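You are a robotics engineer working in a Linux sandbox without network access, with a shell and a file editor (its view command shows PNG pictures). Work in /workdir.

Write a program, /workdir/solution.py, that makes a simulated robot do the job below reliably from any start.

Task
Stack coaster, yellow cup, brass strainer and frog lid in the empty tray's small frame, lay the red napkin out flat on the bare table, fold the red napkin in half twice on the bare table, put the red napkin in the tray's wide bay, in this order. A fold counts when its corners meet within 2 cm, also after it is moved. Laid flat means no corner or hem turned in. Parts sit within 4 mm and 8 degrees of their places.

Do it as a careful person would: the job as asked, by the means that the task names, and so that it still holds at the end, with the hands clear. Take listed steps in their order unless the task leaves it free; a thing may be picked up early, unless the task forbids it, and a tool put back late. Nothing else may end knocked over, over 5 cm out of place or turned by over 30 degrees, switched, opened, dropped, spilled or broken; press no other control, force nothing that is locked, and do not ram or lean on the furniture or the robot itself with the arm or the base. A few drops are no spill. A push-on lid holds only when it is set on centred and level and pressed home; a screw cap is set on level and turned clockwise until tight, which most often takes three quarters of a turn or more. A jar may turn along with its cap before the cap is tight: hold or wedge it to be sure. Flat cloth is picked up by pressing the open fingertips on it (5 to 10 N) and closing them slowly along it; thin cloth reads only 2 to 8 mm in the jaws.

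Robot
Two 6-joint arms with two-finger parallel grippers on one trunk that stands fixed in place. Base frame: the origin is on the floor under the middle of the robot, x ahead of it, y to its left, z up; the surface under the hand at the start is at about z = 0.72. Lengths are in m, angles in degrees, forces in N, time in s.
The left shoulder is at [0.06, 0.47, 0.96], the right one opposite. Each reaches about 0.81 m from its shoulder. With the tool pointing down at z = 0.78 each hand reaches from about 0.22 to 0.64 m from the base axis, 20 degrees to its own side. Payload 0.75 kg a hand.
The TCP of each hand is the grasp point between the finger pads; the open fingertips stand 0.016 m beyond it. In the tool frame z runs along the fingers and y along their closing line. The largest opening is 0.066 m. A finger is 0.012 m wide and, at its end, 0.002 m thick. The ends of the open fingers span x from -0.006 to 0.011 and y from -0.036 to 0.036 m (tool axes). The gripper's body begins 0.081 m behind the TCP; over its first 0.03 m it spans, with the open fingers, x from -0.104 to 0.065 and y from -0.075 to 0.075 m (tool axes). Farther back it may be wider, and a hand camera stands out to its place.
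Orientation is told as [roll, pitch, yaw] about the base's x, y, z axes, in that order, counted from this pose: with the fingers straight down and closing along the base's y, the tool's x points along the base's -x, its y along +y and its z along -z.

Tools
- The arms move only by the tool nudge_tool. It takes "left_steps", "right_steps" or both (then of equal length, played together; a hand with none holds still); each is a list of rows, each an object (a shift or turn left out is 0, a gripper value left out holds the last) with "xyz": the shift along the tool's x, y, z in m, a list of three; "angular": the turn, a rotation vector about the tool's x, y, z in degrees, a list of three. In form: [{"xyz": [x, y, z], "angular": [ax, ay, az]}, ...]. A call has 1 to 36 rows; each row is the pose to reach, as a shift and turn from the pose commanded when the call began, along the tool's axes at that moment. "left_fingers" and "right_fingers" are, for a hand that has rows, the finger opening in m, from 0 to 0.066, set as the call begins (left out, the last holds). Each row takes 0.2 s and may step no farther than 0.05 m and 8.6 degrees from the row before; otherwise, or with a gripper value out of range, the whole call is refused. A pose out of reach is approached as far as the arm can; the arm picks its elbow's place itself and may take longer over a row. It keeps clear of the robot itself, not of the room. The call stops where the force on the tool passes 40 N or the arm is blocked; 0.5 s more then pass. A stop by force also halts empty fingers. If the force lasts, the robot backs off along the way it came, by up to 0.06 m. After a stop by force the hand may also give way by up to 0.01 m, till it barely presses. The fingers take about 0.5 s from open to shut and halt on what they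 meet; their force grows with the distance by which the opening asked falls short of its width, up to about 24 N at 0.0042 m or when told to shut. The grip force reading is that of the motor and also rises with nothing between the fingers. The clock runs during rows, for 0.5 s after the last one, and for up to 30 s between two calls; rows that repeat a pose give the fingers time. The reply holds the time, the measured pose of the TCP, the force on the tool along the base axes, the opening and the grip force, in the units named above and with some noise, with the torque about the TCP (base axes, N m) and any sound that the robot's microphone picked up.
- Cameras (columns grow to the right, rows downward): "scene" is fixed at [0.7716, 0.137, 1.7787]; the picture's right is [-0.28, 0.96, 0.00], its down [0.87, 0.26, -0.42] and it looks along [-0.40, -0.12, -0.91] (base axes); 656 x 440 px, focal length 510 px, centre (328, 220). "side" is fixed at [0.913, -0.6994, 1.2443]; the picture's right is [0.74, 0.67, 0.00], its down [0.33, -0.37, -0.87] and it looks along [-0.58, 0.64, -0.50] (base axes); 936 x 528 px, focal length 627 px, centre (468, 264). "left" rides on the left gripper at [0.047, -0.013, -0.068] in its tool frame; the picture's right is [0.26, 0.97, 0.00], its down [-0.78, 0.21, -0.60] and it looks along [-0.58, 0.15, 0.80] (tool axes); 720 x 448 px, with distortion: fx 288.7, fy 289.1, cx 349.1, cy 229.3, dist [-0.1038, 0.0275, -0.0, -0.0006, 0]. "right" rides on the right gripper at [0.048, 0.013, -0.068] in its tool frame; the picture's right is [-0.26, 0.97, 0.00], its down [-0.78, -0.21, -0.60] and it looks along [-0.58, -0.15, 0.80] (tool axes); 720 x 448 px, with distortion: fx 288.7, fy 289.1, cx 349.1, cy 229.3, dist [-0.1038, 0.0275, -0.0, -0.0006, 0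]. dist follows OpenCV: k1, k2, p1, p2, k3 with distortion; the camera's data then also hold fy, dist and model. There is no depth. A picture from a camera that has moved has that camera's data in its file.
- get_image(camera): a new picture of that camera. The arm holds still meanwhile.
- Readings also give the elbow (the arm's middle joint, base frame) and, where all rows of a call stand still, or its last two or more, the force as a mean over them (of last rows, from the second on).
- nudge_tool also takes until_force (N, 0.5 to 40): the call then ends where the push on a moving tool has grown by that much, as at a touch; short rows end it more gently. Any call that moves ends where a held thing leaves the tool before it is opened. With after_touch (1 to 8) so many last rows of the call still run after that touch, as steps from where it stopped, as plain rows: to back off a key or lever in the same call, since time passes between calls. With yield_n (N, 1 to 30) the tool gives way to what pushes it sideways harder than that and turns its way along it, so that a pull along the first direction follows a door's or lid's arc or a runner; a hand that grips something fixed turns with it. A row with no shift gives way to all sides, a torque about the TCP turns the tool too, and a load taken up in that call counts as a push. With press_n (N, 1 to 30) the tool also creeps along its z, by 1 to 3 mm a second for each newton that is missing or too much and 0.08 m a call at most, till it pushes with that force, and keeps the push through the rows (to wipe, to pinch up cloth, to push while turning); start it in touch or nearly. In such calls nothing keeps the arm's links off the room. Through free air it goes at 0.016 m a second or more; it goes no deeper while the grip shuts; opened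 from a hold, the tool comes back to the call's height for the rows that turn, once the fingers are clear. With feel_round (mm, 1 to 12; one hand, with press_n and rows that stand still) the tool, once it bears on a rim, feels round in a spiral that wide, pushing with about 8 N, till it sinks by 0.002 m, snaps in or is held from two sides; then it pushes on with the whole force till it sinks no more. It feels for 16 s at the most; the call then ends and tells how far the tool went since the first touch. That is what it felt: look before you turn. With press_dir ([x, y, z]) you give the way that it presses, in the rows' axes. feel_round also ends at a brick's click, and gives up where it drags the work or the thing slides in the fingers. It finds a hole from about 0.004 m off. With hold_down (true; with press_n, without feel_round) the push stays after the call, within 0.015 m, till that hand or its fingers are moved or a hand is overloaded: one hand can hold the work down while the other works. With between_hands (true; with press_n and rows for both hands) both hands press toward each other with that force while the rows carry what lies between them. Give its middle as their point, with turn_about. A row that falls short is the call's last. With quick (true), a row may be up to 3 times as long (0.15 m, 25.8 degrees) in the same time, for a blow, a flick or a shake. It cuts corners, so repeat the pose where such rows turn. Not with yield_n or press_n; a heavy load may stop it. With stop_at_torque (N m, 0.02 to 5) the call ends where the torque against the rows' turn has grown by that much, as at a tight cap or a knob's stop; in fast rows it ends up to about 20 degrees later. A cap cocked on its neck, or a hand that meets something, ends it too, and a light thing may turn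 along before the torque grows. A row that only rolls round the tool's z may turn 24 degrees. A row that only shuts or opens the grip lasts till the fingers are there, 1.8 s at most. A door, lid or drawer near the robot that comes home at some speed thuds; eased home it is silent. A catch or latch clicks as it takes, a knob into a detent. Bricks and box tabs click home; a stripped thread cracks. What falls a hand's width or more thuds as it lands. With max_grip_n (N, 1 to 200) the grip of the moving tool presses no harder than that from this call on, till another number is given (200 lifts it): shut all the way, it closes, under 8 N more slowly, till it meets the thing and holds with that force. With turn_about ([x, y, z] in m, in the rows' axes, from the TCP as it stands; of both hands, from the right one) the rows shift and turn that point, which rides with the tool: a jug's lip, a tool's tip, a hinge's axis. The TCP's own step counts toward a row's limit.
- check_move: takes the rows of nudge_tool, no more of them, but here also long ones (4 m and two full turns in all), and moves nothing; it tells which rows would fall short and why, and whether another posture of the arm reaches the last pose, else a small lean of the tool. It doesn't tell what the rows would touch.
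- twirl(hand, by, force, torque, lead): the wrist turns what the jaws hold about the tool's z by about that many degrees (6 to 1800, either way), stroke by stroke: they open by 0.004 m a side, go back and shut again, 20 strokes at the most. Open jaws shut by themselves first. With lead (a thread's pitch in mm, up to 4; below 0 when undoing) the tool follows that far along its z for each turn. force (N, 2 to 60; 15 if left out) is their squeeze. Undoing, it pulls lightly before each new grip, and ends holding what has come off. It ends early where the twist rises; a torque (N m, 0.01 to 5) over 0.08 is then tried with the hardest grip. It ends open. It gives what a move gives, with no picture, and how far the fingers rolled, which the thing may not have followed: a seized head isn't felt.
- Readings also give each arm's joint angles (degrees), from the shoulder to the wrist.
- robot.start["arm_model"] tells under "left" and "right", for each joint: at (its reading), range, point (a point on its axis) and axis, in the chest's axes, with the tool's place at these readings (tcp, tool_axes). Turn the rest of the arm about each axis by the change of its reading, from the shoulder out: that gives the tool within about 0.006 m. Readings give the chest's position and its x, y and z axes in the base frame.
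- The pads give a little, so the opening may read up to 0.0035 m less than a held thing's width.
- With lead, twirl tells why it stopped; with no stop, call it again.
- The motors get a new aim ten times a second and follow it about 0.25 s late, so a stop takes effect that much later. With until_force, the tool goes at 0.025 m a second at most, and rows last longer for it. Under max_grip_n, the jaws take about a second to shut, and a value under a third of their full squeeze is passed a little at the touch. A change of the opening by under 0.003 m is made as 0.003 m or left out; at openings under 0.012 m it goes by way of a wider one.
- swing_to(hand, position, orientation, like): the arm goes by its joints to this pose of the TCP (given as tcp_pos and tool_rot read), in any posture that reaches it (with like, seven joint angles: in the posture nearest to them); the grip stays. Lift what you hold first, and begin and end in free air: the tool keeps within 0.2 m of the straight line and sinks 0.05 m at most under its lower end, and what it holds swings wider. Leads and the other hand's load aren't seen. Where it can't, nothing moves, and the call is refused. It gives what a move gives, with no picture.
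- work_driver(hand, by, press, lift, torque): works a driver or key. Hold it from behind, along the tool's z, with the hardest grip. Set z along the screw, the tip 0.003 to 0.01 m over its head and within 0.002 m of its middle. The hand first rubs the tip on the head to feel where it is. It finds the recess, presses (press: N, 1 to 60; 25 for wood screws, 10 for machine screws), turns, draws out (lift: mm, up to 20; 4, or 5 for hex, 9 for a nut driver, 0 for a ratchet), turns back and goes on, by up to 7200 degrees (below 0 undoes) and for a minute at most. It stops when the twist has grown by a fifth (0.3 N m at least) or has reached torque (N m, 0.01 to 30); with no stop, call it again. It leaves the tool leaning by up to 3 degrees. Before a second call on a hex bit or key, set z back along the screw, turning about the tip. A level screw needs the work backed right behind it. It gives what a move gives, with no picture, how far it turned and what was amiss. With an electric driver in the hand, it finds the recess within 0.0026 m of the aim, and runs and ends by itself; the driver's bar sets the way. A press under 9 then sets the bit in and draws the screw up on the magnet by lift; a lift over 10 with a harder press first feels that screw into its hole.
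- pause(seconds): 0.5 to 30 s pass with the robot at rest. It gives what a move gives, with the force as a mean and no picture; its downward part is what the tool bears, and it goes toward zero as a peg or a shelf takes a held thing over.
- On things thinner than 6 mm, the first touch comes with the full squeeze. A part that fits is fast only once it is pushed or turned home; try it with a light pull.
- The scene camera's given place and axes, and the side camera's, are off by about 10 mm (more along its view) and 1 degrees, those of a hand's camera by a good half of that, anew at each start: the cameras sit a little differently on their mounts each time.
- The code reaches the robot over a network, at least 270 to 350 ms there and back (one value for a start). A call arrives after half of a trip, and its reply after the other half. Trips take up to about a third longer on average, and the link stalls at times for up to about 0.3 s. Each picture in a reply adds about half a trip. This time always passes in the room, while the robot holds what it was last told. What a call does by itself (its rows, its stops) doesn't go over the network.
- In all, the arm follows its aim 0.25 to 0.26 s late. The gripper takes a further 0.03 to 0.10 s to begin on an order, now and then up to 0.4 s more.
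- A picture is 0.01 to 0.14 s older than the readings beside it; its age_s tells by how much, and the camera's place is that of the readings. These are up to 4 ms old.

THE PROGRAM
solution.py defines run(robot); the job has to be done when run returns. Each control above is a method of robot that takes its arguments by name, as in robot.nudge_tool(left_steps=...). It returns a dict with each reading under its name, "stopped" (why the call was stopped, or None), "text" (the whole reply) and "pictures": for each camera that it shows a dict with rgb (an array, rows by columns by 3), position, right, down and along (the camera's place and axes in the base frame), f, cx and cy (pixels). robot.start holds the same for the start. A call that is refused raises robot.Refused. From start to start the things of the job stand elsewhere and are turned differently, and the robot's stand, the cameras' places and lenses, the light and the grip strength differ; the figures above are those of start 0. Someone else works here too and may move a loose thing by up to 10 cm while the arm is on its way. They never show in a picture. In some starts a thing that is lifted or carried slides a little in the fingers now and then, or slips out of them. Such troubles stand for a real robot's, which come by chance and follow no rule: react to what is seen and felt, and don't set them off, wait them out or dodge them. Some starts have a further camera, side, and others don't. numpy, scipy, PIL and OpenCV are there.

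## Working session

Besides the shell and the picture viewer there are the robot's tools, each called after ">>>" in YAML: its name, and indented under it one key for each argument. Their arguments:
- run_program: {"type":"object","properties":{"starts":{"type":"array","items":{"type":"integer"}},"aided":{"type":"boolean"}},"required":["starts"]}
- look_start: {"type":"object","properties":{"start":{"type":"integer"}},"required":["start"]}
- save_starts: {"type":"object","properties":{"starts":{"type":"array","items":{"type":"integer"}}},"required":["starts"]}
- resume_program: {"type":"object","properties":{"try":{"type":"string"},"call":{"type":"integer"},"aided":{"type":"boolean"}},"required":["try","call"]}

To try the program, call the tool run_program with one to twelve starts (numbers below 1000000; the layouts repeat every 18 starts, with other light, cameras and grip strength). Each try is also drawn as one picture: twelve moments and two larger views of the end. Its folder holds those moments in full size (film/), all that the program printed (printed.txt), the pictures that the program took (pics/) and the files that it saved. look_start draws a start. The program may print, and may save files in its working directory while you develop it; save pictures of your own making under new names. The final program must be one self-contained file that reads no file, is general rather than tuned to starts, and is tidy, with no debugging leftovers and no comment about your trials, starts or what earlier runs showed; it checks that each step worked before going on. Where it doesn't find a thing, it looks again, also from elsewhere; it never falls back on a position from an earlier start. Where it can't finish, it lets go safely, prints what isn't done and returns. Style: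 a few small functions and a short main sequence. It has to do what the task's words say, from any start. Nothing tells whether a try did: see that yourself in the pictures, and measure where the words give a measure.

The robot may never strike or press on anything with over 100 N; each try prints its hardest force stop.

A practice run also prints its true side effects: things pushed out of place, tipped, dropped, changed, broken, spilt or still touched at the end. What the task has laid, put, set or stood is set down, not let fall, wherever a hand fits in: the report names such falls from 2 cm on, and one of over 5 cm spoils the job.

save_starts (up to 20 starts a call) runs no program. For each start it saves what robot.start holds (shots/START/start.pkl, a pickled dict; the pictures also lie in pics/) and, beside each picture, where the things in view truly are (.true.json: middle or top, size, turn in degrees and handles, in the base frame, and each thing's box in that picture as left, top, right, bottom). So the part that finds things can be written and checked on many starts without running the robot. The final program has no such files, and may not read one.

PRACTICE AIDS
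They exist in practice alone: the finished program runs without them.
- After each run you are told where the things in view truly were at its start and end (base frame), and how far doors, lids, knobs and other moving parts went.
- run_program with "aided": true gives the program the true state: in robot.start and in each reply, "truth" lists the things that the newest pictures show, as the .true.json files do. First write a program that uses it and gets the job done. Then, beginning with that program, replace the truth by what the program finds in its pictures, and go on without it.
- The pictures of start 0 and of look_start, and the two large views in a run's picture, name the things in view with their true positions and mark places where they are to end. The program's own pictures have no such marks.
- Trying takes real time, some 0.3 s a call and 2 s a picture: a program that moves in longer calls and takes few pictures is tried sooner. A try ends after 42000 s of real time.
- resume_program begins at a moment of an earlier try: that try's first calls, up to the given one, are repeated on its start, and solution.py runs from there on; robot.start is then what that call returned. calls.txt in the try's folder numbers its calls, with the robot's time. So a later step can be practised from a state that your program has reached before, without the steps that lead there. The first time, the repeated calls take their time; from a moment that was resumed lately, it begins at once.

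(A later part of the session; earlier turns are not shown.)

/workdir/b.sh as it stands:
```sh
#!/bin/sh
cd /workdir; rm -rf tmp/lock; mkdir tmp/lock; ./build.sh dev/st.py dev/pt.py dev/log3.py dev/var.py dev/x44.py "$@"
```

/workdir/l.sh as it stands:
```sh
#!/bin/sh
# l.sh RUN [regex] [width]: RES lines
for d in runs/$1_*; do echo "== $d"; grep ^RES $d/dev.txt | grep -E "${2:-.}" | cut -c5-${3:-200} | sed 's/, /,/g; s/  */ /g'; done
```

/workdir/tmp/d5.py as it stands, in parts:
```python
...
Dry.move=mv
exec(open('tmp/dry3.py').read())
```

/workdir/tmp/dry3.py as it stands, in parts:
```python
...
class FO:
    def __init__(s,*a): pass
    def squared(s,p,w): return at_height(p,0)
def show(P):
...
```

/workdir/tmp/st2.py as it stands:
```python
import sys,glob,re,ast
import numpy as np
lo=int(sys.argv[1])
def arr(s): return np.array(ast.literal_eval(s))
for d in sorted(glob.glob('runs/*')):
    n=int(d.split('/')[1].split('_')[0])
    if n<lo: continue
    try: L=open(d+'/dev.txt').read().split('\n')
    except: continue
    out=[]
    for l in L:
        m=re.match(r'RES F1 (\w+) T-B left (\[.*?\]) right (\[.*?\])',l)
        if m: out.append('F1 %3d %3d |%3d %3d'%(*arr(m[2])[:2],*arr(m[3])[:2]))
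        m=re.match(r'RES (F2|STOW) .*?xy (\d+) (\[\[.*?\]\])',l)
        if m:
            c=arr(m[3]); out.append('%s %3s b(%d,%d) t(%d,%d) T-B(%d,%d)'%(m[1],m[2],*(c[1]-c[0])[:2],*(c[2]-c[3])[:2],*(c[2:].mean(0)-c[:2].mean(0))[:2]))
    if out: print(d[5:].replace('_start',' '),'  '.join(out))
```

```bash
cd /workdir; cat src/h_fold* src/h_turn* src/i_main*
```

```text
# ---------------------------------------------------------------- the first fold
# The hands pinch both ends of the napkin's middle line and lift it by them. Then they draw it toward the robot
# and down, so that the two hanging halves come to lie on each other.
P = {}

RIDGE = (0.001, 20, 6, 3)    # how readily hands yield that hold this line
HEMS = ([0, 3], [1, 2])      # near and far corner of the left and the right hem
# Stations of the draw: distance from its end, height, and tilt of the hands.
DRAW = [(.215, .15, 10), (.21, .128, 10), (.16, .105, 12), (.11, .083, 17), (.055, .055, 25), (0, .02, 35)]


def radial(arm, point, line):
    """The heading along a line that points away from the arm's shoulder."""
    outward = heading(point - arm.shoulder)
    return outward + wrap(line - outward, 180)


def hem_axes(corners, hem):
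    """The directions along a hem, and out of the cloth there."""
    near, far = corners[hem]
    along = unit(far - near)
    return along, np.cross(along, UP) * np.sign(np.cross(along, UP) @ (near - corners.mean(0)))


def hem_ends(outlines, corners, hem):
    """Both ends of a hem, each in the outline for its corner; None where hidden."""
    along, out = hem_axes(corners, hem)
    return [outlines[k].farthest(corners[k], way * along + .3 * out) for k, way in zip(hem, (-1, 1))]


def corner_outlines(rig, corners, hems):
    """The napkin's outline at both ends of each hand's hem, as that hand sees it from above."""
    outlines, line = {}, heading(corners[0] - corners[1])
    for ends in zip(*hems.values()):
        rig.travel({arm: aimed(at_height(corners[k], 0), radial(arm, corners.mean(0), line), 0, .09)
                    for arm, k in zip(hems, ends)}, over=.07, grip=.06)
        for arm, k in zip(hems, ends):
            outlines[k] = Outline(rig.look(arm), .6 * corners[k] + .4 * corners.mean(0), .14)
    return outlines


def hem_middle(whole, outlines, corners, hem):
    """The point that is to be pinched on a hem; None if the hem is not where it was."""
    (along, out), ends = hem_axes(corners, hem), hem_ends(outlines, corners, hem)
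    if any(end is None for end in ends):
        return None
    quarter = max(norm(ends[1] - ends[0]), .26) / 4
    middle = ends[1] - along * (quarter + .069) if hem == HEMS[0] else ends[0] + along * (quarter + .0675)
    rim = np.vstack([whole.rim] + [outlines[k].rim[outlines[k].real] for k in hem]) - middle
    rim = rim[(np.abs(rim @ along) < .03) & (np.abs(rim @ out) < .035)]
    if len(rim) < 30:
        return None
    return at_height(middle + out * (np.median(rim @ out) - .014), .002)


def line_grips(rig, points, width):
    """Both hands' poses on two points: in reach, clear of each other and leaning inward a little."""
    leans, line = np.arange(-50, 51, 5), heading(points[0] - points[1])
    picks = np.indices((len(leans), len(leans))).reshape(2, -1)
    poses = {arm: np.array([tilted(edge_pose(point, radial(arm, np.mean(points, 0), line), lean), line - 90, P.get('bias', .8)) for lean in leans])[pick]
             for arm, point, pick in zip(rig.arms, points, picks)}
    strain = rig.room.strain(poses, dict.fromkeys(poses, width + .008), rig.arms).max(1)
    best = np.argmin(((np.abs(leans) - 15) ** 2 + 30 * (leans < 0) + 500 * (np.abs(leans) < 15))[picks].sum(0) / 1e6 + strain)
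    DBG('grips', leans[picks[:, best]], strain[best], points)
    return {arm: poses[arm][best] for arm in poses} if strain[best] < Room.MARGIN else None


def bear_down(rig, shifts, grip=None, force=8):
    """Presses the hands on the table while their fingertips swing along it, about the point where the arm gives."""
    swings = {arm: np.r_[shift[:2], 0, np.cross(shift, UP) / .28] for arm, shift in shifts.items()}
    down = -unit(sum(arm.pose[2, :3] for arm in shifts))
    rig.send({arm: [arm.row(nudged(arm.sent, swing * share)) for share in (.5, 1, 1)] for arm, swing in swings.items()},
             grip, {"press_n": force, "press_dir": down.tolist()})


def ease_off(rig, arms):
    """Raises pressed hands until their fingertips just leave the table."""
    pressed = now(arms)
    for _ in range(8):
        if low := {arm: pose for arm, pose in pressed.items() if arm.tip[2] < pose[2, 3] + .0007}:
            rig.move(lifted(low, .0025))
    DBG('eased', pressed)


def land(rig, arm, goal):
    """Presses the open fingertips on the cloth, again and again until they are centred on the goal."""
    aim, inward = goal, unit((arm.shoulder - goal[:3, 3]) * [1, 1, 0])
    for attempt in range(3):
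        for height in (.05, .03)[not attempt:]:
            rig.move(lifted({arm: aim}, height))
        rig.move({arm: aim}, speed=0.04, free=False)
        bear_down(rig, {arm: inward * .0056})
        miss = (arm.tip - goal[:3, 3]) * [1, 1, 0]
        DBG('land', arm, goal)
        if abs(miss @ goal[:3, 1]) < .002 and norm(miss) < .0045:
            break
        aim = shifted(aim, -.55 * miss)


def pinch_line(rig, goals, width):
    """Shuts both hands on the cloth, so that one straight ridge rises between them."""
    rig.travel(lifted(goals, .04), over=.06, give=RIDGE, grip=width, max_grip_n=200)
    DBG('before', goals, width)
    for arm in sorted(goals, key=lambda arm: goals[arm][0, 3]):
        land(rig, arm, goals[arm])
    DBG('stage', goals, width)
    for share in P.get('grips', (.75, .5)):
        shifts = {arm: goal[:3, 1] * ((goal[:3, 3] - arm.tip) @ goal[:3, 1]) * .8 for arm, goal in goals.items()}
        bear_down(rig, shifts, share * width)
        DBG('stage', goals, width)
    ease_off(rig, goals)
    rig.stay(goals, grip=0)


def pinch_middle(rig):
    """Pinches the napkin's middle line, anew if it slips, and pulls it taut.

    Returns the poses of the hands as if they held it so on the table, or None.
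    """
    for width in (.033, .036, .039):
        whole = overview(rig)
        corners = whole.corners()
        outlines = corner_outlines(rig, corners, dict(zip(rig.arms, HEMS)))
        points = [hem_middle(whole, outlines, corners, hem) for hem in HEMS]
        if any(point is None for point in points) or not (goals := line_grips(rig, points, width)):
            continue
        line = points[0] - points[1]
        pull = unit(line) * np.clip(.26 - norm(line), .01, .03) / 2
        held = {arm: shifted(goals[arm], pull * side) for arm, side in zip(rig.arms, (1, -1))}
        pinch_line(rig, goals, width)
        for wider, (arm, hem, point) in product((.003, .006, .003), zip(rig.arms, HEMS, points)):
            if not has_cloth(arm):
                moved = hem_middle(whole, corner_outlines(rig, corners, {arm: hem}), corners, hem)
                if moved is not None:
                    pinch_line(rig, {arm: shifted(goals[arm], moved - point)}, width + wider)
        if has_cloth(*rig.arms):
            rig.steer(lifted(now(rig.arms), .015), lifted(held, .03), give=RIDGE, speed=0.06)
            DBG('trial')
            if has_cloth(*rig.arms):
                return held
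            rig.steer(lifted(goals, .002), give=RIDGE, speed=0.05, free=False)
        bear_down(rig, {arm: 0 * UP for arm in rig.arms}, width)
        let_go(rig, rig.arms, width)
    return None


def carried(held, place, yaw, tilt):
    """The hands that hold a line, moved so that it lies at a place across a heading, and tilted toward that."""
    left, right = (pose[:3, 3] for pose in held.values())
    motion = level(place, yaw) @ np.linalg.inv(level(at_height((left + right) / 2, 0), heading(left - right) - 90))
    return {arm: tilted(motion @ pose, yaw, tilt) for arm, pose in held.items()}


def draw_stations(held, end):
    return [carried(held, end + [ahead, 0, height], 0, tilt) for ahead, height, tilt in DRAW]


def draw_ends(rig):
    """Points where the draw can end, each with a cost: best with a gap to the dish, and in reach of the left hand."""
    x = max(rig.room.edge + .016, .305)
    low, high = lane(rig.room, x, SIDE / 2 + .012)
    ends = [at_height([x + ahead, aside], 0)
            for aside in np.linspace(max(low, -.1), max(min(high, .12), low), 13) for ahead in (0, .012, .025)]
    return [(abs(end[1] - max(.045, low + .07)) + abs(end[0] - .33) + 4 * max(norm((end - rig.left.shoulder)[:2]) - .55, 0), end)
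            for end in ends]


def easiest_end(rig, held):
    """The end of the draw for which the hands have to turn aside least."""
    def cost(option):
        stations = fill(draw_stations(held, option[1]), 0.04, 12)
        eased, strain = rig.ease(stations, RIDGE)
        twist = max(norm(gap(planned[arm], poses[arm])[1][::2]) for planned, poses in zip(stations, eased) for arm in held)
        return option[0] + 15 * strain + .2 * twist

    return min(draw_ends(rig), key=cost)[1]


def draw_down(rig, held):
    """Lifts the pinched line, draws the napkin down toward the robot and lets go."""
    line = rig.left.tip - rig.right.tip
    (ahead, height, tilt), yaw, end = DRAW[0], wrap(heading(line) - 90), easiest_end(rig, held)
    first, last = at_height(rig.right.tip + line / 2, height), end + [ahead, 0, height]
    rig.steer(lifted(held, height - .005), give=RIDGE, speed=0.08)
    rig.steer(*[carried(held, first + (last - first) * share ** 2, yaw * (1 - share), tilt * share)
                for share in (.25, .5, .75, 1)], give=RIDGE, speed=0.1)
    DBG('hang')
    rig.steer(*draw_stations(held, end)[1:], give=RIDGE, speed=0.06)
    DBG('down', end)
    rig.stay(rig.arms, grip=.025)
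    rig.steer({arm: shifted(arm.pose, [-.012, 0, .03]) for arm in rig.arms}, speed=0.05)
    rig.steer(lifted(now(rig.arms), .05), give=FREE)


def fold_once(rig):
    """Folds the flat napkin in half. True if it then lies as a neat strip."""
    held = pinch_middle(rig)
    if not held:
        return False
    draw_down(rig, held)
    return overview(rig).fills(.283, .143, .018)


# ---------------------------------------------------------------- the second fold, and stowing
# One hand lifts an end of the folded napkin a little by its crease. The other one passes a finger under the raised
# hem and along it to the open corner. So it takes all layers there by their faces, flat and in line.

# Stations of that finger: shares of its depth and of the hem, height and share of its roll; and height of the crease.
SLIDE = [(-.9, 1, .03, 1, .05), (-.3, 1, .014, 1, .05), (.95, 1, .004, 1, .05), (1, 1, .028, 1, .05), (1, .45, .02, .5, .04), (1, 0, .014, 0, .025)]


class End:
    """The right (side 1) or left end of the folded napkin. Its axes run into the cloth, to the crease and up."""

    def __init__(self, corner, yaw, side, opposite=None):
        self.corner, self.yaw, self.side, self.opposite = at_height(corner, 0), yaw, side, opposite
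        self.axes = np.array([toward(yaw), toward(yaw + 90 * side), UP])

    def at(self, *offset):
        return self.corner + np.array(offset) @ self.axes

    def sight(self, view):
        """Puts the open corner where a picture shows it. False if it does not."""
        corner = Outline(view, self.corner, .08, .006).squared(self.corner, -self.axes[:2])
        DBG('sight', self, corner)
        self.corner = self.corner if corner is None else corner
        return corner is not None

    def crease_hand(self, tip, share):
        """The hand that holds the crease, after a share of the turn."""
        return tilted(hand_pose(tip, self.yaw + 190 + 135 * share), self.yaw - 125, 32)

    def corner_hand(self, tip, tilt, lean, roll=0):
        """The hand that holds the open corner, tilted into the cloth, leaning and rolled away from the crease."""
        return tilted(hand_pose(tip, self.yaw - (90 + roll) * self.side, lean), self.yaw, tilt)


def standing(pose, width, point):
    """The tilted hand, opened to a width, with the middle of its lower fingertip just over a point."""
    edge = apply(pose, [[x, -np.sign(pose[2, 1]) * (width / 2 + .002), 0] for x in (-.006, .011)])
    return shifted(pose, point - np.r_[edge.mean(0)[:2], edge[:, 2].min()])


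def pinch_crease(rig, arm, end, guess, along, outside, tilt):
    """Pins the layers near the crease's end with one fingertip, and rolls the crease up against it with the other."""
    width = .036
    rig.travel({arm: viewpoint(rig, arm, guess, end.yaw + 180, 20, .09)}, grip=width, max_grip_n=200)
    outline = Outline(rig.look(arm), guess, .1, .006)
    crease = outline.squared(guess, end.axes[:2] * [[-1], [1]])
    if crease is None:
        return False
    DBG('crease', end, crease)

    def hand(lean, short):
        pose = tilted(hand_pose(crease, end.yaw + 180, lean), end.yaw - 90 * end.side, tilt)
        into, out, _ = end.axes @ (outline.rim - crease).T
        edge = out[np.abs(into - along - short + .008) < .012].max(initial=-.006)
        return standing(pose, width, crease + [along + short, edge + outside, .002] @ end.axes)

    goal = cheapest(rig, arm, [(abs(lean - 20) + 1500 * short, hand(lean, short))
                               for lean in range(5, 56, 5) for short in np.arange(0, .041, .005)], width)
    end.short = max((goal[:3, 3] - crease) @ end.axes[0] - along, 0)
    rig.steer({arm: shifted(goal, UP * .03)})
    rig.lower({arm: goal}, hover=.012, within=.003)
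    for grip in np.linspace(width, .009, 4):
        behind = (arm.tip - goal[:3, 3]) @ end.axes[1] + P.get('follow', .5) * (width - grip) / 2
        bear_down(rig, {arm: -end.axes[1] * behind * (grip < width)}, grip, P.get('fm', 5))
        DBG('closing', arm)
    ease_off(rig, [arm])
    rig.stay([arm], grip=0)
    DBG('pinched', end, arm)
    return has_cloth(arm)


def take_corner(rig, arm, lifter, end, bite):
    """Raises the pinched crease, slides a finger in under it and on to the open corner, and shuts the hand there."""
    def raised(height):
        return {lifter: shifted(pinch, [0, -height ** 2 / .22, height] @ end.axes)}

    inset, slit = (.024, P.get('slit', .006)) if end.side > 0 else (.03, P.get('slit3', .03))

    def slide(tilt, lean, back, roll):
        run = (lifter.tip - end.corner) @ end.axes[1] - inset - .005
        return [{arm: standing(end.corner_hand(end.corner, tilt, lean - back * rolled, roll * rolled), OPEN if into < 1 else slit,
                               end.at(into * bite, inset + run * share, height))} | raised(crease)
                for into, share, height, rolled, crease in SLIDE]

    pinch = tilted(lifter.pose, end.yaw - 90 * end.side, max(30 - np.degrees(abs(lifter.pose[2, 1])), 0))
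    rig.steer(raised(.03), raised(.05), speed=0.05)
    if not (end.sight(rig.look(arm)) and has_cloth(lifter)):
        rig.steer(raised(.015), speed=0.05)
        return False
    way = min((slide(*angles) for angles in product((57, 53, 49, 45), (10, -5), (0, 12, 24), (0, 15, 30))),
              key=lambda way: max(rig.strain(way), .002))
    for part, grip in ((way[:2], None), (way[2:3], None), ([{arm: way[3][arm]}], slit), (way[4:], None)):
        rig.steer(*part, give=(.001, 5, 10, 10), speed=0.05, grip=grip)
        DBG('slide', end, arm)
    end.bite, end.span = end.axes @ (arm.tip - end.corner), max((pinch[:3, 3] - arm.tip) @ end.axes[1], .095)
    rig.stay([arm], grip=0)
    return has_cloth(arm, lifter)


def slip_off(rig, arm):
    """Opens the hand a little and draws it back along its fingers."""
    rig.stay([arm], grip=.024)
    rig.steer({arm: arm.pose @ frame(position=-UP * .065)}, give=FREE, speed=0.06)


def take_end(rig, side, along, outside, bite, tilt, thickness):
    """Takes an end of the folded napkin in both hands, anew while layers are missing. Returns the end, or None."""
    lifter, taker = rig.arms[::side]
    for least in (thickness, thickness, 0, 0):
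        corners = overview(rig).corners()
        crease, corner, opposite = corners[[1, 2, 3] if side > 0 else [0, 3, 2]]
        end = End(corner, heading(side * np.array([1, -1, -1, 1]) @ corners), side, opposite)
        DBG('end', end)
        rig.travel({taker: end.corner_hand(end.at(-.03, -.01, .085), 30, 0)}, grip=OPEN, max_grip_n=200)
        taken = (pinch_crease(rig, lifter, end, crease, along, outside, tilt) and lifter.width > least
                 and take_corner(rig, taker, lifter, end, bite))
        DBG('taken', end, taken)
        if taken and taker.width > least:
            return end
        outside, tilt = max(outside - .003, .005), tilt if has_cloth(lifter) else max(tilt - 3, 4)
        for arm in (taker, lifter):
            slip_off(rig, arm)
    return None


def held_length(rig):
    """How far the hem reaches in between the right hand's fingers, as the left hand sees it."""
    beside = apply(rig.right.pose, [np.linspace([.02, 0, 0], [.02, 0, -.059], 60)])
    return np.clip(redness(rig.look(rig.left), beside)[0].sum() / 1000, .031, .046)


def apart(poses):
    left, right = poses.values()
    return norm((left - right)[:3, 3])


def turn_over(rig, end):
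    """Draws the strip along by its held end, turns that over like a page and lays it on the other end.

    How high the end is lifted sets the length of the upper half.
    """
    def hands(angle, radius):
        ray, share = [-np.cos(np.radians(angle)), 0, np.sin(np.radians(angle))] @ far.axes, angle / 180
        tip = far.at(-SIDE / 2, end.bite[1] - P.get('out', -.004) * share, .004) + ray * radius
        return {rig.left: far.crease_hand(tip + far.axes[1] * (end.span - .007 + .003 * share) + ray * ((ear - .011) * share - end.short), share),
                rig.right: far.corner_hand(tip, 60 - 50 * share, 10)}

    def swing(*stations):
        rig.steer(*(way := [hands(*station) for station in stations]), give=TAUT, speed=0.06)
        end.span += apart(now(rig.arms)) - apart(way[-1])

    (x, y, _), ear = end.opposite, held_length(rig)
    DBG('ear', ear)
    clear = DISH.place[1] + .085 * np.abs(toward(DISH.yaw)).sum()
    far, lift, reach = End([x, min(max(clear + SIDE / 2 + .01, (x - .42) / 2), y)], 90, 1), SIDE / 2 - ear - P.get('lift', .011), SIDE / 2 - ear - P.get('reach', .009)
    first = hands(25, .09)
    ahead = far.axes[0] * max(rig.right.tip[1] - first[rig.right][1, 3] - .04, 0)
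    rig.steer({arm: shifted(first[arm], ahead) for arm in rig.arms}, give=TAUT, speed=0.06, free=False)
    for stations in (((25, .09), (60, .08)), ((90, lift), (120, lift - .005)), ((145, reach), (165, reach))):
        swing(*stations)
        view, lower = rig.look(rig.right), End(far.corner, -90, -1)
        view.clear[:, :int(view.project(rig.right.tip)[0]) + 10] = 0
        lower.sight(view)
        far.corner = lower.corner
        DBG('far', far)
    for _ in range(8):
        taut = apart(now(rig.arms))
        end.span -= .005
        swing((165, reach))
        if apart(now(rig.arms)) < taut - .0022:
            break
    rig.steer(hands(P.get('last', 174), reach), give=TAUT, speed=0.04, free=False)
    DBG('far', far)
    smooth_off(rig, min(far.corner[1] + P.get('wipe', .033), TRAY.place[1] - .163))


def smooth_off(rig, y):
    """Lets go of the hem that stands up between the fingers, and wipes it down to the left as far as y."""
    rig.stay(rig.arms, grip=P.get('op', .026))
    DBG('off', rig.right)
    rig.steer({arm: shifted(arm.pose, [0, y - arm.tip[1], P.get('rise', 0)]) for arm in rig.arms}, give=TAUT, speed=0.04)
    DBG('off', rig.right)
    rig.steer(lifted(now(rig.arms), .07), give=FREE)


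def fold_again(rig):
    """Folds the strip in half."""
    end = take_end(rig, 1, P.get('along2', .025), .014, P.get('bite2', .037), P.get('tilt2', 7.5), 0)
    if not end:
        return False
    turn_over(rig, end)
    return overview(rig).fills(.145, .14, .018)


def fold_napkin(rig):
    """Lays the napkin out and folds it twice; begins anew if a fold does not come out."""
    for attempt in range(P.get('tries', 3)):
        lay_out(rig)
        if fold_once(rig) and fold_again(rig):
            return
        let_go(rig, rig.arms)
    raise Trouble("the corners do not meet")


# Stations of the hand that lays the folded napkin down: x, y and height from its middle, lean and tilt.
STAND = [(-.005, -.07, .19, 30, 0), (-.005, -.074, .15, 30, 5), (.012, -.055, .122, 20, 15), (.02, -.012, .095, 13, 28),
         (.024, .018, .058, 12, 38), (.032, .028, .03, 12, 40), (.044, .032, .02, 12, 40)]


def make_room(rig):
    """Draws the folded napkin away from the stack, if a hand would not fit between them."""
    corners = overview(rig).corners()
    by = corners[[0, 3], 1].mean() - TRAY.place[1] + .3
    if by > .015:
        tow(rig, corners[1:3].mean(0) + [0, .035, 0], toward(-90) * by)


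def stow(rig):
    """Lifts the folded napkin by its open corner, stands it on its fold in the tray's wide bay and lays it down."""
    def hand(place, x, y, height, lean, tilt):
        return {rig.left: place @ tilted(hand_pose([x, y, height], 0, lean), -90, tilt)}

    make_room(rig)
    end = take_end(rig, -1, P.get('along3', .05), .009, P.get('bite3', .05), P.get('tilt3', 11), .00205)
    if not end:
        raise Trouble("cannot pick up the folded napkin")
    slip_off(rig, rig.right)
    park(rig, [rig.right])
    here, bay = level(end.at(.07, .07, 0), end.yaw + 90), TRAY.pose @ frame(position=[0, .044, .006])
    rig.steer(*[hand(here, *station) for station in ((.04, .03, .07, 15, 32), (.01, .02, .13, 25, 15), (-.02, .03, .19, 30, 0))], speed=0.08)
    DBG('carry', 'up')
    rig.travel(hand(bay, 0, -.02, .28, 30, 0), over=.29, give=HELD, speed=0.12)
    for way in (STAND[:2], STAND[2:4], STAND[4:]):
        rig.steer(*[hand(bay, *station) for station in way], give=TAUT, speed=0.07)
        DBG('carry', 'lay')
    slip_off(rig, rig.left)
    DBG('off', rig.left)
    if not overview(rig).fills(.145, .14, .03):
        raise Trouble("the napkin has come unfolded")


def DBG(*a):
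    pass


# ---------------------------------------------------------------- the job

def withdraw(rig):
    """Sets down whatever the hands still hold, and takes them clear."""
    for arm in rig.arms:
        if .0006 < arm.width < .059:
            floor = rig.room.top_near(arm.tip, .03) + .003
            rig.move({arm: shifted(arm.pose, UP * min(0, floor - arm.tip[2]))}, speed=0.04, free=False, until_force=10)
            rig.stay([arm], grip=OPEN)
            rig.move(lifted(now([arm]), .06), speed=0.06)
    park(rig)


def run(robot):
    rig = Rig(robot)
    steps = {"find the things": survey,
             **{f"stack the {part.name}": partial(stack, part=part) for part in PARTS},
             "lay out and fold the napkin": fold_napkin,
             "put the napkin in the tray": stow}
    try:
        for name in list(steps):
            steps[name](rig)
            del steps[name]
    except Trouble as trouble:
        print(f"Not done: {'; '.join(steps)}. Reason: {trouble}.")
        with suppress(Trouble):
            withdraw(rig)
```

```bash
cd /workdir; python3 - <<'E'
s=open('tmp/dry3.py').read()
s=s.replace("    def __init__(s,*a): pass\n","    def __init__(s,v,g,*a): s.rim=g+np.array([[0,y,0] for y in np.linspace(-.1,.1,100)])\n")
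open('tmp/dry3.py','w').write(s)
E
./b.sh; EAR=.04 timeout 400 python3 tmp/dry3.py 0 9 12
```

```text
2314 solution.py
0 [0.33  0.027] | pin hd-90 t21>-74 | sli hd-22 t55>110 | sli | sli | sli | far | far | far | far | off | 
    y0.049 | pin hd-270 t19>55 | sli hd0 t52>-128 | sli | sli | sli | up | lay | lay | lay | off
9 [ 0.305 -0.073] | pin hd-90 t45>-84 | sli hd-39 t55>108 | sli | sli | sli | far | far | far | far | off | 
    y0.036 | pin hd-270 t12>25 | sli hd19 t50>-109 | sli | sli | sli | up | lay | lay | lay | off
12 [0.373 0.12 ] | pin hd-90 t21>-74 | sli hd-47 t60>95 | sli | sli | sli | far | far | far | far | off | 
    y0.089 | pin hd90 t23>62 | sli hd47 t58>-92 | sli | sli | sli | up | lay | lay | lay | off
```

>>> run_program:
  starts: [374,375,376,377,378,379,380,381,382,383,384,385]
  aided: true

```text
start 374: the program ran to its end; ended at 697 s after 391 calls; force stops 0; side effects: none; picture: runs/242_start374/film.png
truly, at the start (base frame, m): wooden coaster middle [0.545, 0.385, 0.728], turned -138.0 degrees; yellow guest cup middle [0.568, 0.152, 0.745], turned 175.0 degrees; brass strainer middle [0.452, 0.167, 0.736], turned -127.0 degrees; frog lid middle [0.362, 0.115, 0.737], turned -78.0 degrees; red napkin middle [0.384, -0.202, 0.738], its own corners [[0.315, -0.122, 0.749], [0.299, -0.259, 0.748], [0.456, -0.283, 0.725], [0.464, -0.133, 0.73]], 31% lying open; bare table top [0.493, 0.14, 0.72], turned -90.0 degrees; tray's wide bay top [0.385, 0.464, 0.726], turned -90.0 degrees; bamboo dish middle [0.387, -0.203, 0.731], turned -94.0 degrees; guest tray middle [0.385, 0.42, 0.728], turned -90.0 degrees
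truly, at the end (base frame, m): wooden coaster middle [0.384, 0.325, 0.734], turned -90.0 degrees; yellow guest cup middle [0.384, 0.324, 0.765], turned 140.0 degrees; brass strainer middle [0.385, 0.324, 0.784], turned -116.0 degrees; frog lid middle [0.385, 0.325, 0.811], turned -46.0 degrees; red napkin middle [0.388, 0.475, 0.732], its own corners [[0.473, 0.525, 0.736], [0.473, 0.518, 0.728], [0.458, 0.518, 0.735], [0.46, 0.523, 0.729]], 26% lying open; bare table top [0.493, 0.14, 0.72], turned -90.0 degrees; tray's wide bay top [0.385, 0.464, 0.726], turned -90.0 degrees; bamboo dish middle [0.387, -0.203, 0.731], turned -94.0 degrees; guest tray middle [0.385, 0.42, 0.728], turned -90.0 degrees
truly, parts that move: tea scale tare button slides from 0 (shut) to 2 (open) mm: -0 at the start, -0 to -0 on the way, -0 at the end

start 375: the program ran to its end; ended at 754 s after 417 calls; force stops 0; side effects: none; picture: runs/242_start375/film.png
truly, at the start (base frame, m): wooden coaster middle [0.642, 0.342, 0.728], turned 5.0 degrees; yellow guest cup middle [0.613, 0.081, 0.745], turned -7.0 degrees; brass strainer middle [0.472, 0.174, 0.736], turned 147.0 degrees; frog lid middle [0.515, 0.046, 0.737], turned 133.0 degrees; red napkin middle [0.484, -0.222, 0.738], its own corners [[0.42, -0.137, 0.749], [0.394, -0.273, 0.748], [0.549, -0.308, 0.725], [0.568, -0.159, 0.73]], 31% lying open; bare table top [0.543, 0.09, 0.72], turned -90.0 degrees; tray's wide bay top [0.435, 0.414, 0.726], turned -90.0 degrees; bamboo dish middle [0.486, -0.223, 0.731], turned -99.0 degrees; guest tray middle [0.435, 0.37, 0.728], turned -90.0 degrees
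truly, at the end (base frame, m): wooden coaster middle [0.433, 0.277, 0.734], turned 90.0 degrees; yellow guest cup middle [0.439, 0.347, 0.753], turned -3.0 degrees; red napkin middle [0.444, 0.405, 0.747], its own corners [[0.481, 0.305, 0.727], [0.512, 0.321, 0.735], [0.506, 0.496, 0.727], [0.489, 0.488, 0.727]], 29% lying open; bare table top [0.543, 0.09, 0.72], turned -90.0 degrees; tray's wide bay top [0.435, 0.414, 0.726], turned -90.0 degrees; guest tray middle [0.435, 0.37, 0.728], turned -90.0 degrees; bamboo dish middle [0.487, -0.225, 0.731], turned -98.0 degrees
truly, parts that move: tea scale tare button slides from 0 (shut) to 2 (open) mm: -0 at the start, -0 to -0 on the way, -0 at the end

start 376: the program ran to its end; ended at 701 s after 382 calls; force stops 0; side effects: none; picture: runs/242_start376/film.png
truly, at the start (base frame, m): wooden coaster middle [0.504, 0.226, 0.728], turned 80.0 degrees; yellow guest cup middle [0.518, -0.031, 0.745], turned -127.0 degrees; brass strainer middle [0.461, 0.059, 0.736], turned -8.0 degrees; frog lid middle [0.292, 0.017, 0.737], turned 68.0 degrees; red napkin middle [0.444, -0.344, 0.738], its own corners [[0.369, -0.27, 0.749], [0.364, -0.408, 0.748], [0.522, -0.419, 0.725], [0.518, -0.268, 0.73]], 31% lying open; bare table top [0.443, -0.01, 0.72], turned -90.0 degrees; tray's wide bay top [0.335, 0.314, 0.726], turned -90.0 degrees; bamboo dish middle [0.447, -0.345, 0.731], turned -90.0 degrees; guest tray middle [0.335, 0.27, 0.728], turned -90.0 degrees; spare wooden slat middle [0.641, 0.335, 0.886], turned -90.0 degrees; box lid middle [0.57, -0.58, 0.806], turned -85.0 degrees
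truly, at the end (base frame, m): wooden coaster middle [0.335, 0.176, 0.734], turned 90.0 degrees; yellow guest cup middle [0.335, 0.175, 0.765], turned -151.0 degrees; brass strainer middle [0.335, 0.174, 0.784], turned 38.0 degrees; frog lid middle [0.335, 0.174, 0.811], turned -173.0 degrees; red napkin middle [0.349, 0.315, 0.731], its own corners [[0.411, 0.382, 0.727], [0.413, 0.373, 0.727], [0.412, 0.384, 0.732], [0.416, 0.388, 0.727]], 27% lying open; bare table top [0.443, -0.01, 0.72], turned -90.0 degrees; tray's wide bay top [0.335, 0.315, 0.726], turned -90.0 degrees; guest tray middle [0.335, 0.271, 0.728], turned -90.0 degrees; bamboo dish middle [0.447, -0.345, 0.731], turned -90.0 degrees
truly, parts that move: tea scale tare button slides from 0 (shut) to 2 (open) mm: -0 at the start, -0 to -0 on the way, -0 at the end

start 377: the program ran to its end; ended at 588 s after 334 calls; force stops 1, the hardest at 46 N; side effects: none; picture: runs/242_start377/film.png
truly, at the start (base frame, m): wooden coaster middle [0.534, 0.303, 0.728], turned 107.0 degrees; yellow guest cup middle [0.534, 0.176, 0.745], turned 163.0 degrees; brass strainer middle [0.458, 0.067, 0.736], turned 55.0 degrees; frog lid middle [0.287, 0.162, 0.737], turned -83.0 degrees; red napkin middle [0.323, -0.311, 0.738], its own corners [[0.264, -0.223, 0.749], [0.231, -0.357, 0.748], [0.383, -0.4, 0.725], [0.41, -0.252, 0.73]], 31% lying open; bare table top [0.443, 0.09, 0.72], turned -90.0 degrees; tray's wide bay top [0.335, 0.414, 0.726], turned -90.0 degrees; guest tray middle [0.335, 0.37, 0.728], turned -90.0 degrees; bamboo dish middle [0.325, -0.312, 0.731], turned -102.0 degrees; spare wooden slat middle [0.642, 0.435, 0.886], turned -90.0 degrees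; white tea cup middle [0.652, 0.508, 0.872], turned 145.0 degrees; white-rimmed tasting cup middle [0.745, 0.203, 0.754], turned -160.0 degrees
truly, at the end (base frame, m): wooden coaster middle [0.335, 0.274, 0.734], turned 90.0 degrees; yellow guest cup middle [0.336, 0.274, 0.765], turned 111.0 degrees; brass strainer middle [0.337, 0.274, 0.784], turned 67.0 degrees; frog lid middle [0.337, 0.274, 0.811], turned -56.0 degrees; red napkin middle [0.34, 0.411, 0.73], its own corners [[0.405, 0.484, 0.73], [0.408, 0.473, 0.727], [0.397, 0.48, 0.734], [0.401, 0.485, 0.73]], 26% lying open; bare table top [0.443, 0.09, 0.72], turned -90.0 degrees; tray's wide bay top [0.335, 0.411, 0.726], turned -90.0 degrees; bamboo dish middle [0.326, -0.312, 0.731], turned -102.0 degrees; guest tray middle [0.335, 0.367, 0.728], turned -90.0 degrees
truly, parts that move: tea scale tare button slides from 0 (shut) to 2 (open) mm: -0 at the start, -0 to -0 on the way, -0 at the end

start 378: the program ran to its end; ended at 704 s after 385 calls; force stops 0; side effects: none; picture: runs/242_start378/film.png
truly, at the start (base frame, m): wooden coaster middle [0.597, 0.286, 0.728], turned 164.0 degrees; yellow guest cup middle [0.587, 0.156, 0.745], turned 103.0 degrees; brass strainer middle [0.428, 0.124, 0.736], turned 94.0 degrees; frog lid middle [0.366, 0.035, 0.737], turned -45.0 degrees; red napkin middle [0.399, -0.296, 0.738], its own corners [[0.318, -0.228, 0.749], [0.323, -0.365, 0.748], [0.481, -0.365, 0.725], [0.466, -0.215, 0.73]], 31% lying open; bare table top [0.493, 0.04, 0.72], turned -90.0 degrees; tray's wide bay top [0.385, 0.364, 0.726], turned -90.0 degrees; guest tray middle [0.385, 0.32, 0.728], turned -90.0 degrees; bamboo dish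 middle [0.401, -0.297, 0.731], turned -86.0 degrees; spare wooden slat middle [0.692, 0.385, 0.886], turned -90.0 degrees; white tea cup middle [0.702, 0.458, 0.872], turned 145.0 degrees
truly, at the end (base frame, m): wooden coaster middle [0.387, 0.222, 0.734], turned 90.0 degrees; yellow guest cup middle [0.387, 0.221, 0.765], turned 67.0 degrees; brass strainer middle [0.387, 0.221, 0.784], turned 118.0 degrees; frog lid middle [0.386, 0.221, 0.811], turned 2.0 degrees; red napkin middle [0.397, 0.357, 0.73], its own corners [[0.456, 0.437, 0.728], [0.46, 0.425, 0.727], [0.449, 0.431, 0.734], [0.447, 0.438, 0.727]], 27% lying open; bare table top [0.493, 0.04, 0.72], turned -90.0 degrees; tray's wide bay top [0.386, 0.36, 0.726], turned -90.0 degrees; guest tray middle [0.386, 0.316, 0.728], turned -90.0 degrees; bamboo dish middle [0.402, -0.297, 0.731], turned -86.0 degrees

start 379: the program ran to its end; ended at 749 s after 396 calls; force stops 0; side effects: none; picture: runs/242_start379/film.png
truly, at the start (base frame, m): wooden coaster middle [0.575, 0.3, 0.728], turned -81.0 degrees; yellow guest cup middle [0.564, 0.192, 0.745], turned -87.0 degrees; brass strainer middle [0.48, 0.098, 0.736], turned -136.0 degrees; frog lid middle [0.374, 0.106, 0.737], turned -177.0 degrees; red napkin middle [0.407, -0.265, 0.738], its own corners [[0.317, -0.209, 0.749], [0.343, -0.345, 0.748], [0.499, -0.321, 0.725], [0.462, -0.175, 0.73]], 31% lying open; bare table top [0.493, 0.04, 0.72], turned -90.0 degrees; tray's wide bay top [0.385, 0.364, 0.726], turned -90.0 degrees; bamboo dish middle [0.41, -0.265, 0.731], turned -77.0 degrees; guest tray middle [0.385, 0.32, 0.728], turned -90.0 degrees
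truly, at the end (base frame, m): wooden coaster middle [0.386, 0.225, 0.734], turned 88.0 degrees; red napkin middle [0.384, 0.278, 0.759], its own corners [[0.422, 0.178, 0.721], [0.435, 0.338, 0.727], [0.423, 0.43, 0.73], [0.377, 0.336, 0.727]], 31% lying open; bare table top [0.493, 0.04, 0.72], turned -90.0 degrees; tray's wide bay top [0.385, 0.363, 0.726], turned -90.0 degrees; guest tray middle [0.385, 0.319, 0.728], turned -90.0 degrees; bamboo dish middle [0.41, -0.265, 0.731], turned -77.0 degrees

start 380: the program ran to its end; ended at 748 s after 386 calls; force stops 0; side effects: none; picture: runs/242_start380/film.png
truly, at the start (base frame, m): wooden coaster middle [0.743, 0.305, 0.728], turned 52.0 degrees; yellow guest cup middle [0.667, 0.168, 0.745], turned 3.0 degrees; brass strainer middle [0.491, 0.064, 0.736], turned -88.0 degrees; frog lid middle [0.484, 0.175, 0.737], turned -159.0 degrees; red napkin middle [0.527, -0.272, 0.738], its own corners [[0.443, -0.208, 0.749], [0.455, -0.345, 0.748], [0.613, -0.337, 0.725], [0.591, -0.188, 0.73]], 31% lying open; bare table top [0.593, 0.09, 0.72], turned -90.0 degrees; tray's wide bay top [0.485, 0.414, 0.726], turned -90.0 degrees
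truly, at the end (base frame, m): wooden coaster middle [0.485, 0.276, 0.734], turned 90.0 degrees; yellow guest cup middle [0.486, 0.276, 0.765], turned -26.0 degrees; brass strainer middle [0.486, 0.277, 0.784], turned -69.0 degrees; frog lid middle [0.486, 0.277, 0.811], turned 154.0 degrees; red napkin middle [0.485, 0.416, 0.735], its own corners [[0.538, 0.487, 0.728], [0.538, 0.477, 0.727], [0.554, 0.471, 0.729], [0.555, 0.477, 0.727]], 25% lying open; bare table top [0.593, 0.09, 0.72], turned -90.0 degrees; tray's wide bay top [0.485, 0.414, 0.726], turned -90.0 degrees; guest tray middle [0.485, 0.37, 0.728], turned -90.0 degrees

start 381: the program ran to its end; ended at 802 s after 439 calls; force stops 1, the hardest at 40 N; side effects: none; picture: runs/242_start381/film.png
truly, at the start (base frame, m): wooden coaster middle [0.629, 0.334, 0.728], turned -34.0 degrees; yellow guest cup middle [0.627, 0.224, 0.745], turned -83.0 degrees; brass strainer middle [0.566, 0.04, 0.736], turned 46.0 degrees; frog lid middle [0.452, 0.105, 0.737], turned -124.0 degrees; red napkin middle [0.468, -0.21, 0.738], its own corners [[0.384, -0.147, 0.749], [0.396, -0.284, 0.748], [0.555, -0.275, 0.725], [0.531, -0.126, 0.73]], 31% lying open; bare table top [0.543, 0.09, 0.72], turned -90.0 degrees; tray's wide bay top [0.435, 0.414, 0.726], turned -90.0 degrees; guest tray middle [0.435, 0.37, 0.728], turned -90.0 degrees; bamboo dish middle [0.471, -0.211, 0.731], turned -82.0 degrees
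truly, at the end (base frame, m): wooden coaster middle [0.434, 0.276, 0.734], turned 89.0 degrees; yellow guest cup middle [0.435, 0.276, 0.765], turned -113.0 degrees; brass strainer middle [0.435, 0.276, 0.784], turned 98.0 degrees; frog lid middle [0.435, 0.276, 0.811], turned -69.0 degrees; red napkin middle [0.451, 0.411, 0.732], its own corners [[0.521, 0.473, 0.728], [0.515, 0.468, 0.727], [0.516, 0.477, 0.734], [0.518, 0.48, 0.727]], 27% lying open; bare table top [0.543, 0.09, 0.72], turned -90.0 degrees; tray's wide bay top [0.435, 0.414, 0.726], turned -90.0 degrees; guest tray middle [0.435, 0.37, 0.728], turned -90.0 degrees; bamboo dish middle [0.471, -0.211, 0.731], turned -82.0 degrees

start 382: the program ran to its end; ended at 627 s after 339 calls; force stops 0; side effects: none; picture: runs/242_start382/film.png
truly, at the start (base frame, m): wooden coaster middle [0.579, 0.25, 0.728], turned 118.0 degrees; yellow guest cup middle [0.596, 0.135, 0.745], turned -98.0 degrees; brass strainer middle [0.511, 0.093, 0.736], turned 33.0 degrees; frog lid middle [0.367, -0.012, 0.737], turned 26.0 degrees; red napkin middle [0.424, -0.329, 0.738], its own corners [[0.364, -0.242, 0.749], [0.333, -0.376, 0.748], [0.486, -0.417, 0.725], [0.511, -0.268, 0.73]], 31% lying open; bare table top [0.493, 0.04, 0.72], turned -90.0 degrees; tray's wide bay top [0.385, 0.364, 0.726], turned -90.0 degrees; guest tray middle [0.385, 0.32, 0.728], turned -90.0 degrees; bamboo dish middle [0.427, -0.33, 0.731], turned -101.0 degrees; spare wooden slat middle [0.692, 0.385, 0.886], turned -90.0 degrees
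truly, at the end (base frame, m): wooden coaster middle [0.386, 0.225, 0.734], turned 91.0 degrees; yellow guest cup middle [0.385, 0.225, 0.765], turned -143.0 degrees; brass strainer middle [0.384, 0.226, 0.784], turned 37.0 degrees; frog lid middle [0.385, 0.225, 0.811], turned 76.0 degrees; red napkin middle [0.396, 0.354, 0.73], its own corners [[0.456, 0.431, 0.727], [0.459, 0.417, 0.727], [0.456, 0.422, 0.735], [0.458, 0.432, 0.728]], 27% lying open; bare table top [0.493, 0.04, 0.72], turned -90.0 degrees; tray's wide bay top [0.385, 0.364, 0.726], turned -90.0 degrees; guest tray middle [0.385, 0.32, 0.728], turned -90.0 degrees; bamboo dish middle [0.427, -0.33, 0.731], turned -101.0 degrees
truly, parts that move: tea scale tare button slides from 0 (shut) to 2 (open) mm: -0 at the start, -0 to -0 on the way, -0 at the end

start 383: the program ran to its end; ended at 683 s after 361 calls; force stops 0; side effects: none; picture: runs/242_start383/film.png
truly, at the start (base frame, m): wooden coaster middle [0.535, 0.364, 0.728], turned 7.0 degrees; yellow guest cup middle [0.655, 0.22, 0.745], turned 102.0 degrees; brass strainer middle [0.438, 0.171, 0.736], turned 28.0 degrees; frog lid middle [0.332, 0.219, 0.737], turned -62.0 degrees; red napkin middle [0.416, -0.261, 0.738], its own corners [[0.35, -0.178, 0.749], [0.328, -0.314, 0.748], [0.483, -0.345, 0.725], [0.498, -0.195, 0.73]], 31% lying open; bare table top [0.493, 0.14, 0.72], turned -90.0 degrees; tray's wide bay top [0.385, 0.464, 0.726], turned -90.0 degrees; guest tray middle [0.385, 0.42, 0.728], turned -90.0 degrees; spare wooden slat middle [0.691, 0.485, 0.886], turned -90.0 degrees; bamboo dish middle [0.419, -0.262, 0.731], turned -97.0 degrees; white tea cup middle [0.702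, 0.558, 0.872], turned 145.0 degrees; purple-banded tea cup middle [0.665, 0.635, 0.876], turned 171.0 degrees
truly, at the end (base frame, m): wooden coaster middle [0.385, 0.326, 0.734], turned 91.0 degrees; yellow guest cup middle [0.384, 0.325, 0.765], turned 110.0 degrees; brass strainer middle [0.384, 0.325, 0.784], turned 43.0 degrees; frog lid middle [0.385, 0.325, 0.811], turned -33.0 degrees; red napkin middle [0.388, 0.464, 0.731], its own corners [[0.47, 0.526, 0.728], [0.465, 0.52, 0.727], [0.442, 0.527, 0.735], [0.459, 0.521, 0.729]], 26% lying open; bare table top [0.493, 0.14, 0.72], turned -90.0 degrees; tray's wide bay top [0.385, 0.464, 0.726], turned -90.0 degrees; bamboo dish middle [0.419, -0.262, 0.731], turned -97.0 degrees; guest tray middle [0.385, 0.42, 0.728], turned -90.0 degrees

start 384: the program ran to its end; ended at 699 s after 386 calls; force stops 1, the hardest at 46 N; side effects: none; picture: runs/242_start384/film.png
truly, at the start (base frame, m): wooden coaster middle [0.521, 0.301, 0.728], turned -104.0 degrees; yellow guest cup middle [0.517, 0.064, 0.745], turned 151.0 degrees; brass strainer middle [0.365, 0.107, 0.736], turned -150.0 degrees; frog lid middle [0.296, 0.016, 0.737], turned 139.0 degrees; red napkin middle [0.418, -0.284, 0.738], its own corners [[0.331, -0.224, 0.749], [0.35, -0.361, 0.748], [0.507, -0.345, 0.725], [0.477, -0.197, 0.73]], 31% lying open; bare table top [0.443, 0.04, 0.72], turned -90.0 degrees; tray's wide bay top [0.335, 0.364, 0.726], turned -90.0 degrees; bamboo dish middle [0.421, -0.285, 0.731], turned -80.0 degrees; guest tray middle [0.335, 0.32, 0.728], turned -90.0 degrees; spare wooden slat middle [0.642, 0.385, 0.886], turned -90.0 degrees; box lid middle [0.57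, -0.53, 0.806], turned -85.0 degrees; tea serving jug middle [0.763, -0.269, 0.764], turned -130.0 degrees; gift box middle [0.57, -0.53, 0.768], turned -85.0 degrees; black tasting cup middle [0.774, -0.13, 0.756], turned 125.0 degrees; moss-glazed tasting cup middle [0.749, -0.031, 0.754], turned 150.0 degrees
truly, at the end (base frame, m): wooden coaster middle [0.336, 0.221, 0.734], turned -90.0 degrees; yellow guest cup middle [0.336, 0.22, 0.765], turned 178.0 degrees; brass strainer middle [0.337, 0.221, 0.784], turned -144.0 degrees; frog lid middle [0.336, 0.22, 0.811], turned -170.0 degrees; red napkin middle [0.346, 0.352, 0.731], its own corners [[0.417, 0.42, 0.728], [0.417, 0.407, 0.727], [0.408, 0.416, 0.736], [0.412, 0.422, 0.728]], 27% lying open; bare table top [0.443, 0.04, 0.72], turned -90.0 degrees; tray's wide bay top [0.336, 0.358, 0.726], turned -90.0 degrees; guest tray middle [0.336, 0.314, 0.728], turned -90.0 degrees; bamboo dish middle [0.421, -0.285, 0.731], turned -80.0 degrees
truly, parts that move: tea scale tare button slides from 0 (shut) to 2 (open) mm: -0 at the start, -0 to -0 on the way, -0 at the end

start 385: the program ran to its end; ended at 622 s after 305 calls; force stops 0; side effects: none; picture: runs/242_start385/film.png
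truly, at the start (base frame, m): wooden coaster middle [0.594, 0.277, 0.728], turned -64.0 degrees; yellow guest cup middle [0.617, 0.148, 0.745], turned 167.0 degrees; brass strainer middle [0.501, 0.061, 0.736], turned 85.0 degrees; frog lid middle [0.324, 0.02, 0.737], turned 76.0 degrees; red napkin middle [0.499, -0.266, 0.738], its own corners [[0.482, -0.162, 0.749], [0.396, -0.269, 0.748], [0.516, -0.373, 0.725], [0.603, -0.25, 0.73]], 31% lying open; bare table top [0.493, 0.04, 0.72], turned -90.0 degrees; tray's wide bay top [0.385, 0.364, 0.726], turned -90.0 degrees; bamboo dish middle [0.5, -0.269, 0.731], turned -127.0 degrees; purple-banded tea cup middle [0.665, 0.535, 0.876], turned 171.0 degrees; wood-grain tea cup middle [0.711, 0.613, 0.87], turned 170.0 degrees
truly, at the end (base frame, m): wooden coaster middle [0.386, 0.225, 0.734], turned -90.0 degrees; yellow guest cup middle [0.387, 0.224, 0.765], turned -162.0 degrees; brass strainer middle [0.386, 0.223, 0.784], turned 99.0 degrees; frog lid middle [0.386, 0.222, 0.811], turned 126.0 degrees; red napkin middle [0.376, 0.047, 0.726], its own corners [[0.445, 0.179, 0.735], [0.271, 0.097, 0.721], [0.282, -0.111, 0.721], [0.539, -0.02, 0.721]], 72% lying open; bare table top [0.493, 0.04, 0.72], turned -90.0 degrees; tray's wide bay top [0.385, 0.364, 0.726], turned -90.0 degrees; guest tray middle [0.385, 0.32, 0.728], turned -90.0 degrees; bamboo dish middle [0.5, -0.269, 0.731], turned -127.0 degrees
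truly, parts that move: tea scale tare button slides from 0 (shut) to 2 (open) mm: -0 at the start, -0 to -0 on the way, -0 at the end
```

```bash
cd /workdir; cp -r src bak/src_242; python3 tmp/st2.py 242; ./l.sh 242 'Trouble|Error' 200
```

```text
242 374 F1   2   6 | -1   5  F2   9 b(1,7) t(-3,-2) T-B(5,2)  STOW  16 b(0,7) t(2,5) T-B(-14,-1)
242 375 F1  -2   4 |-19  16  F2  32 b(-1,5) t(-32,4) T-B(-1,1)  STOW 192 b(-31,-16) t(-17,-8) T-B(1,179)
242 376 F1   5   8 |  6   8  F2  14 b(5,5) t(-6,0) T-B(-2,10)  STOW  15 b(-2,9) t(4,4) T-B(2,8)
242 377 F1  10   7 |  9  16  F2  16 b(10,7) t(-11,4) T-B(-2,10)  STOW  13 b(-3,12) t(4,6) T-B(-7,4)
242 378 F1   6  12 |  6   9  F2  17 b(6,9) t(-7,1) T-B(-7,11)  STOW  18 b(-4,12) t(-2,7) T-B(-10,3)
242 379 F1   0  14 |  0  21  F2  17 b(-2,15) t(-9,-8) T-B(-7,4)  STOW 252 b(-13,-161) t(-46,-93) T-B(-28,125)
242 380 F1   6  13 | 10  15  F2  24 b(9,10) t(1,4) T-B(17,3)  STOW  22 b(0,10) t(1,6) T-B(16,-8)
242 381 F1   7  10 |  1  12  F2  21 b(5,11) t(-10,1) T-B(4,13)  STOW  12 b(6,4) t(2,3) T-B(0,8)
242 382 F1   7  13 |  4  11  F2  25 b(5,13) t(-4,10) T-B(-1,13)  STOW  15 b(-3,15) t(2,11) T-B(0,3)
242 383 F1   9  14 | 17  17  F2  15 b(7,14) t(5,-2) T-B(1,7)  STOW  28 b(5,6) t(17,-6) T-B(-17,0)
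242 384 F1  12  11 | 11  11  F2  18 b(16,7) t(-3,4) T-B(1,11)  STOW  15 b(0,13) t(4,6) T-B(-8,5)
== runs/242_start374
== runs/242_start375
Trouble the napkin has come unfolded
== runs/242_start376
== runs/242_start377
== runs/242_start378
== runs/242_start379
Trouble the napkin has come unfolded
== runs/242_start380
== runs/242_start381
== runs/242_start382
== runs/242_start383
== runs/242_start384
== runs/242_start385
lay_out Trouble the napkin does not lie flat
Trouble the napkin does not lie flat
```

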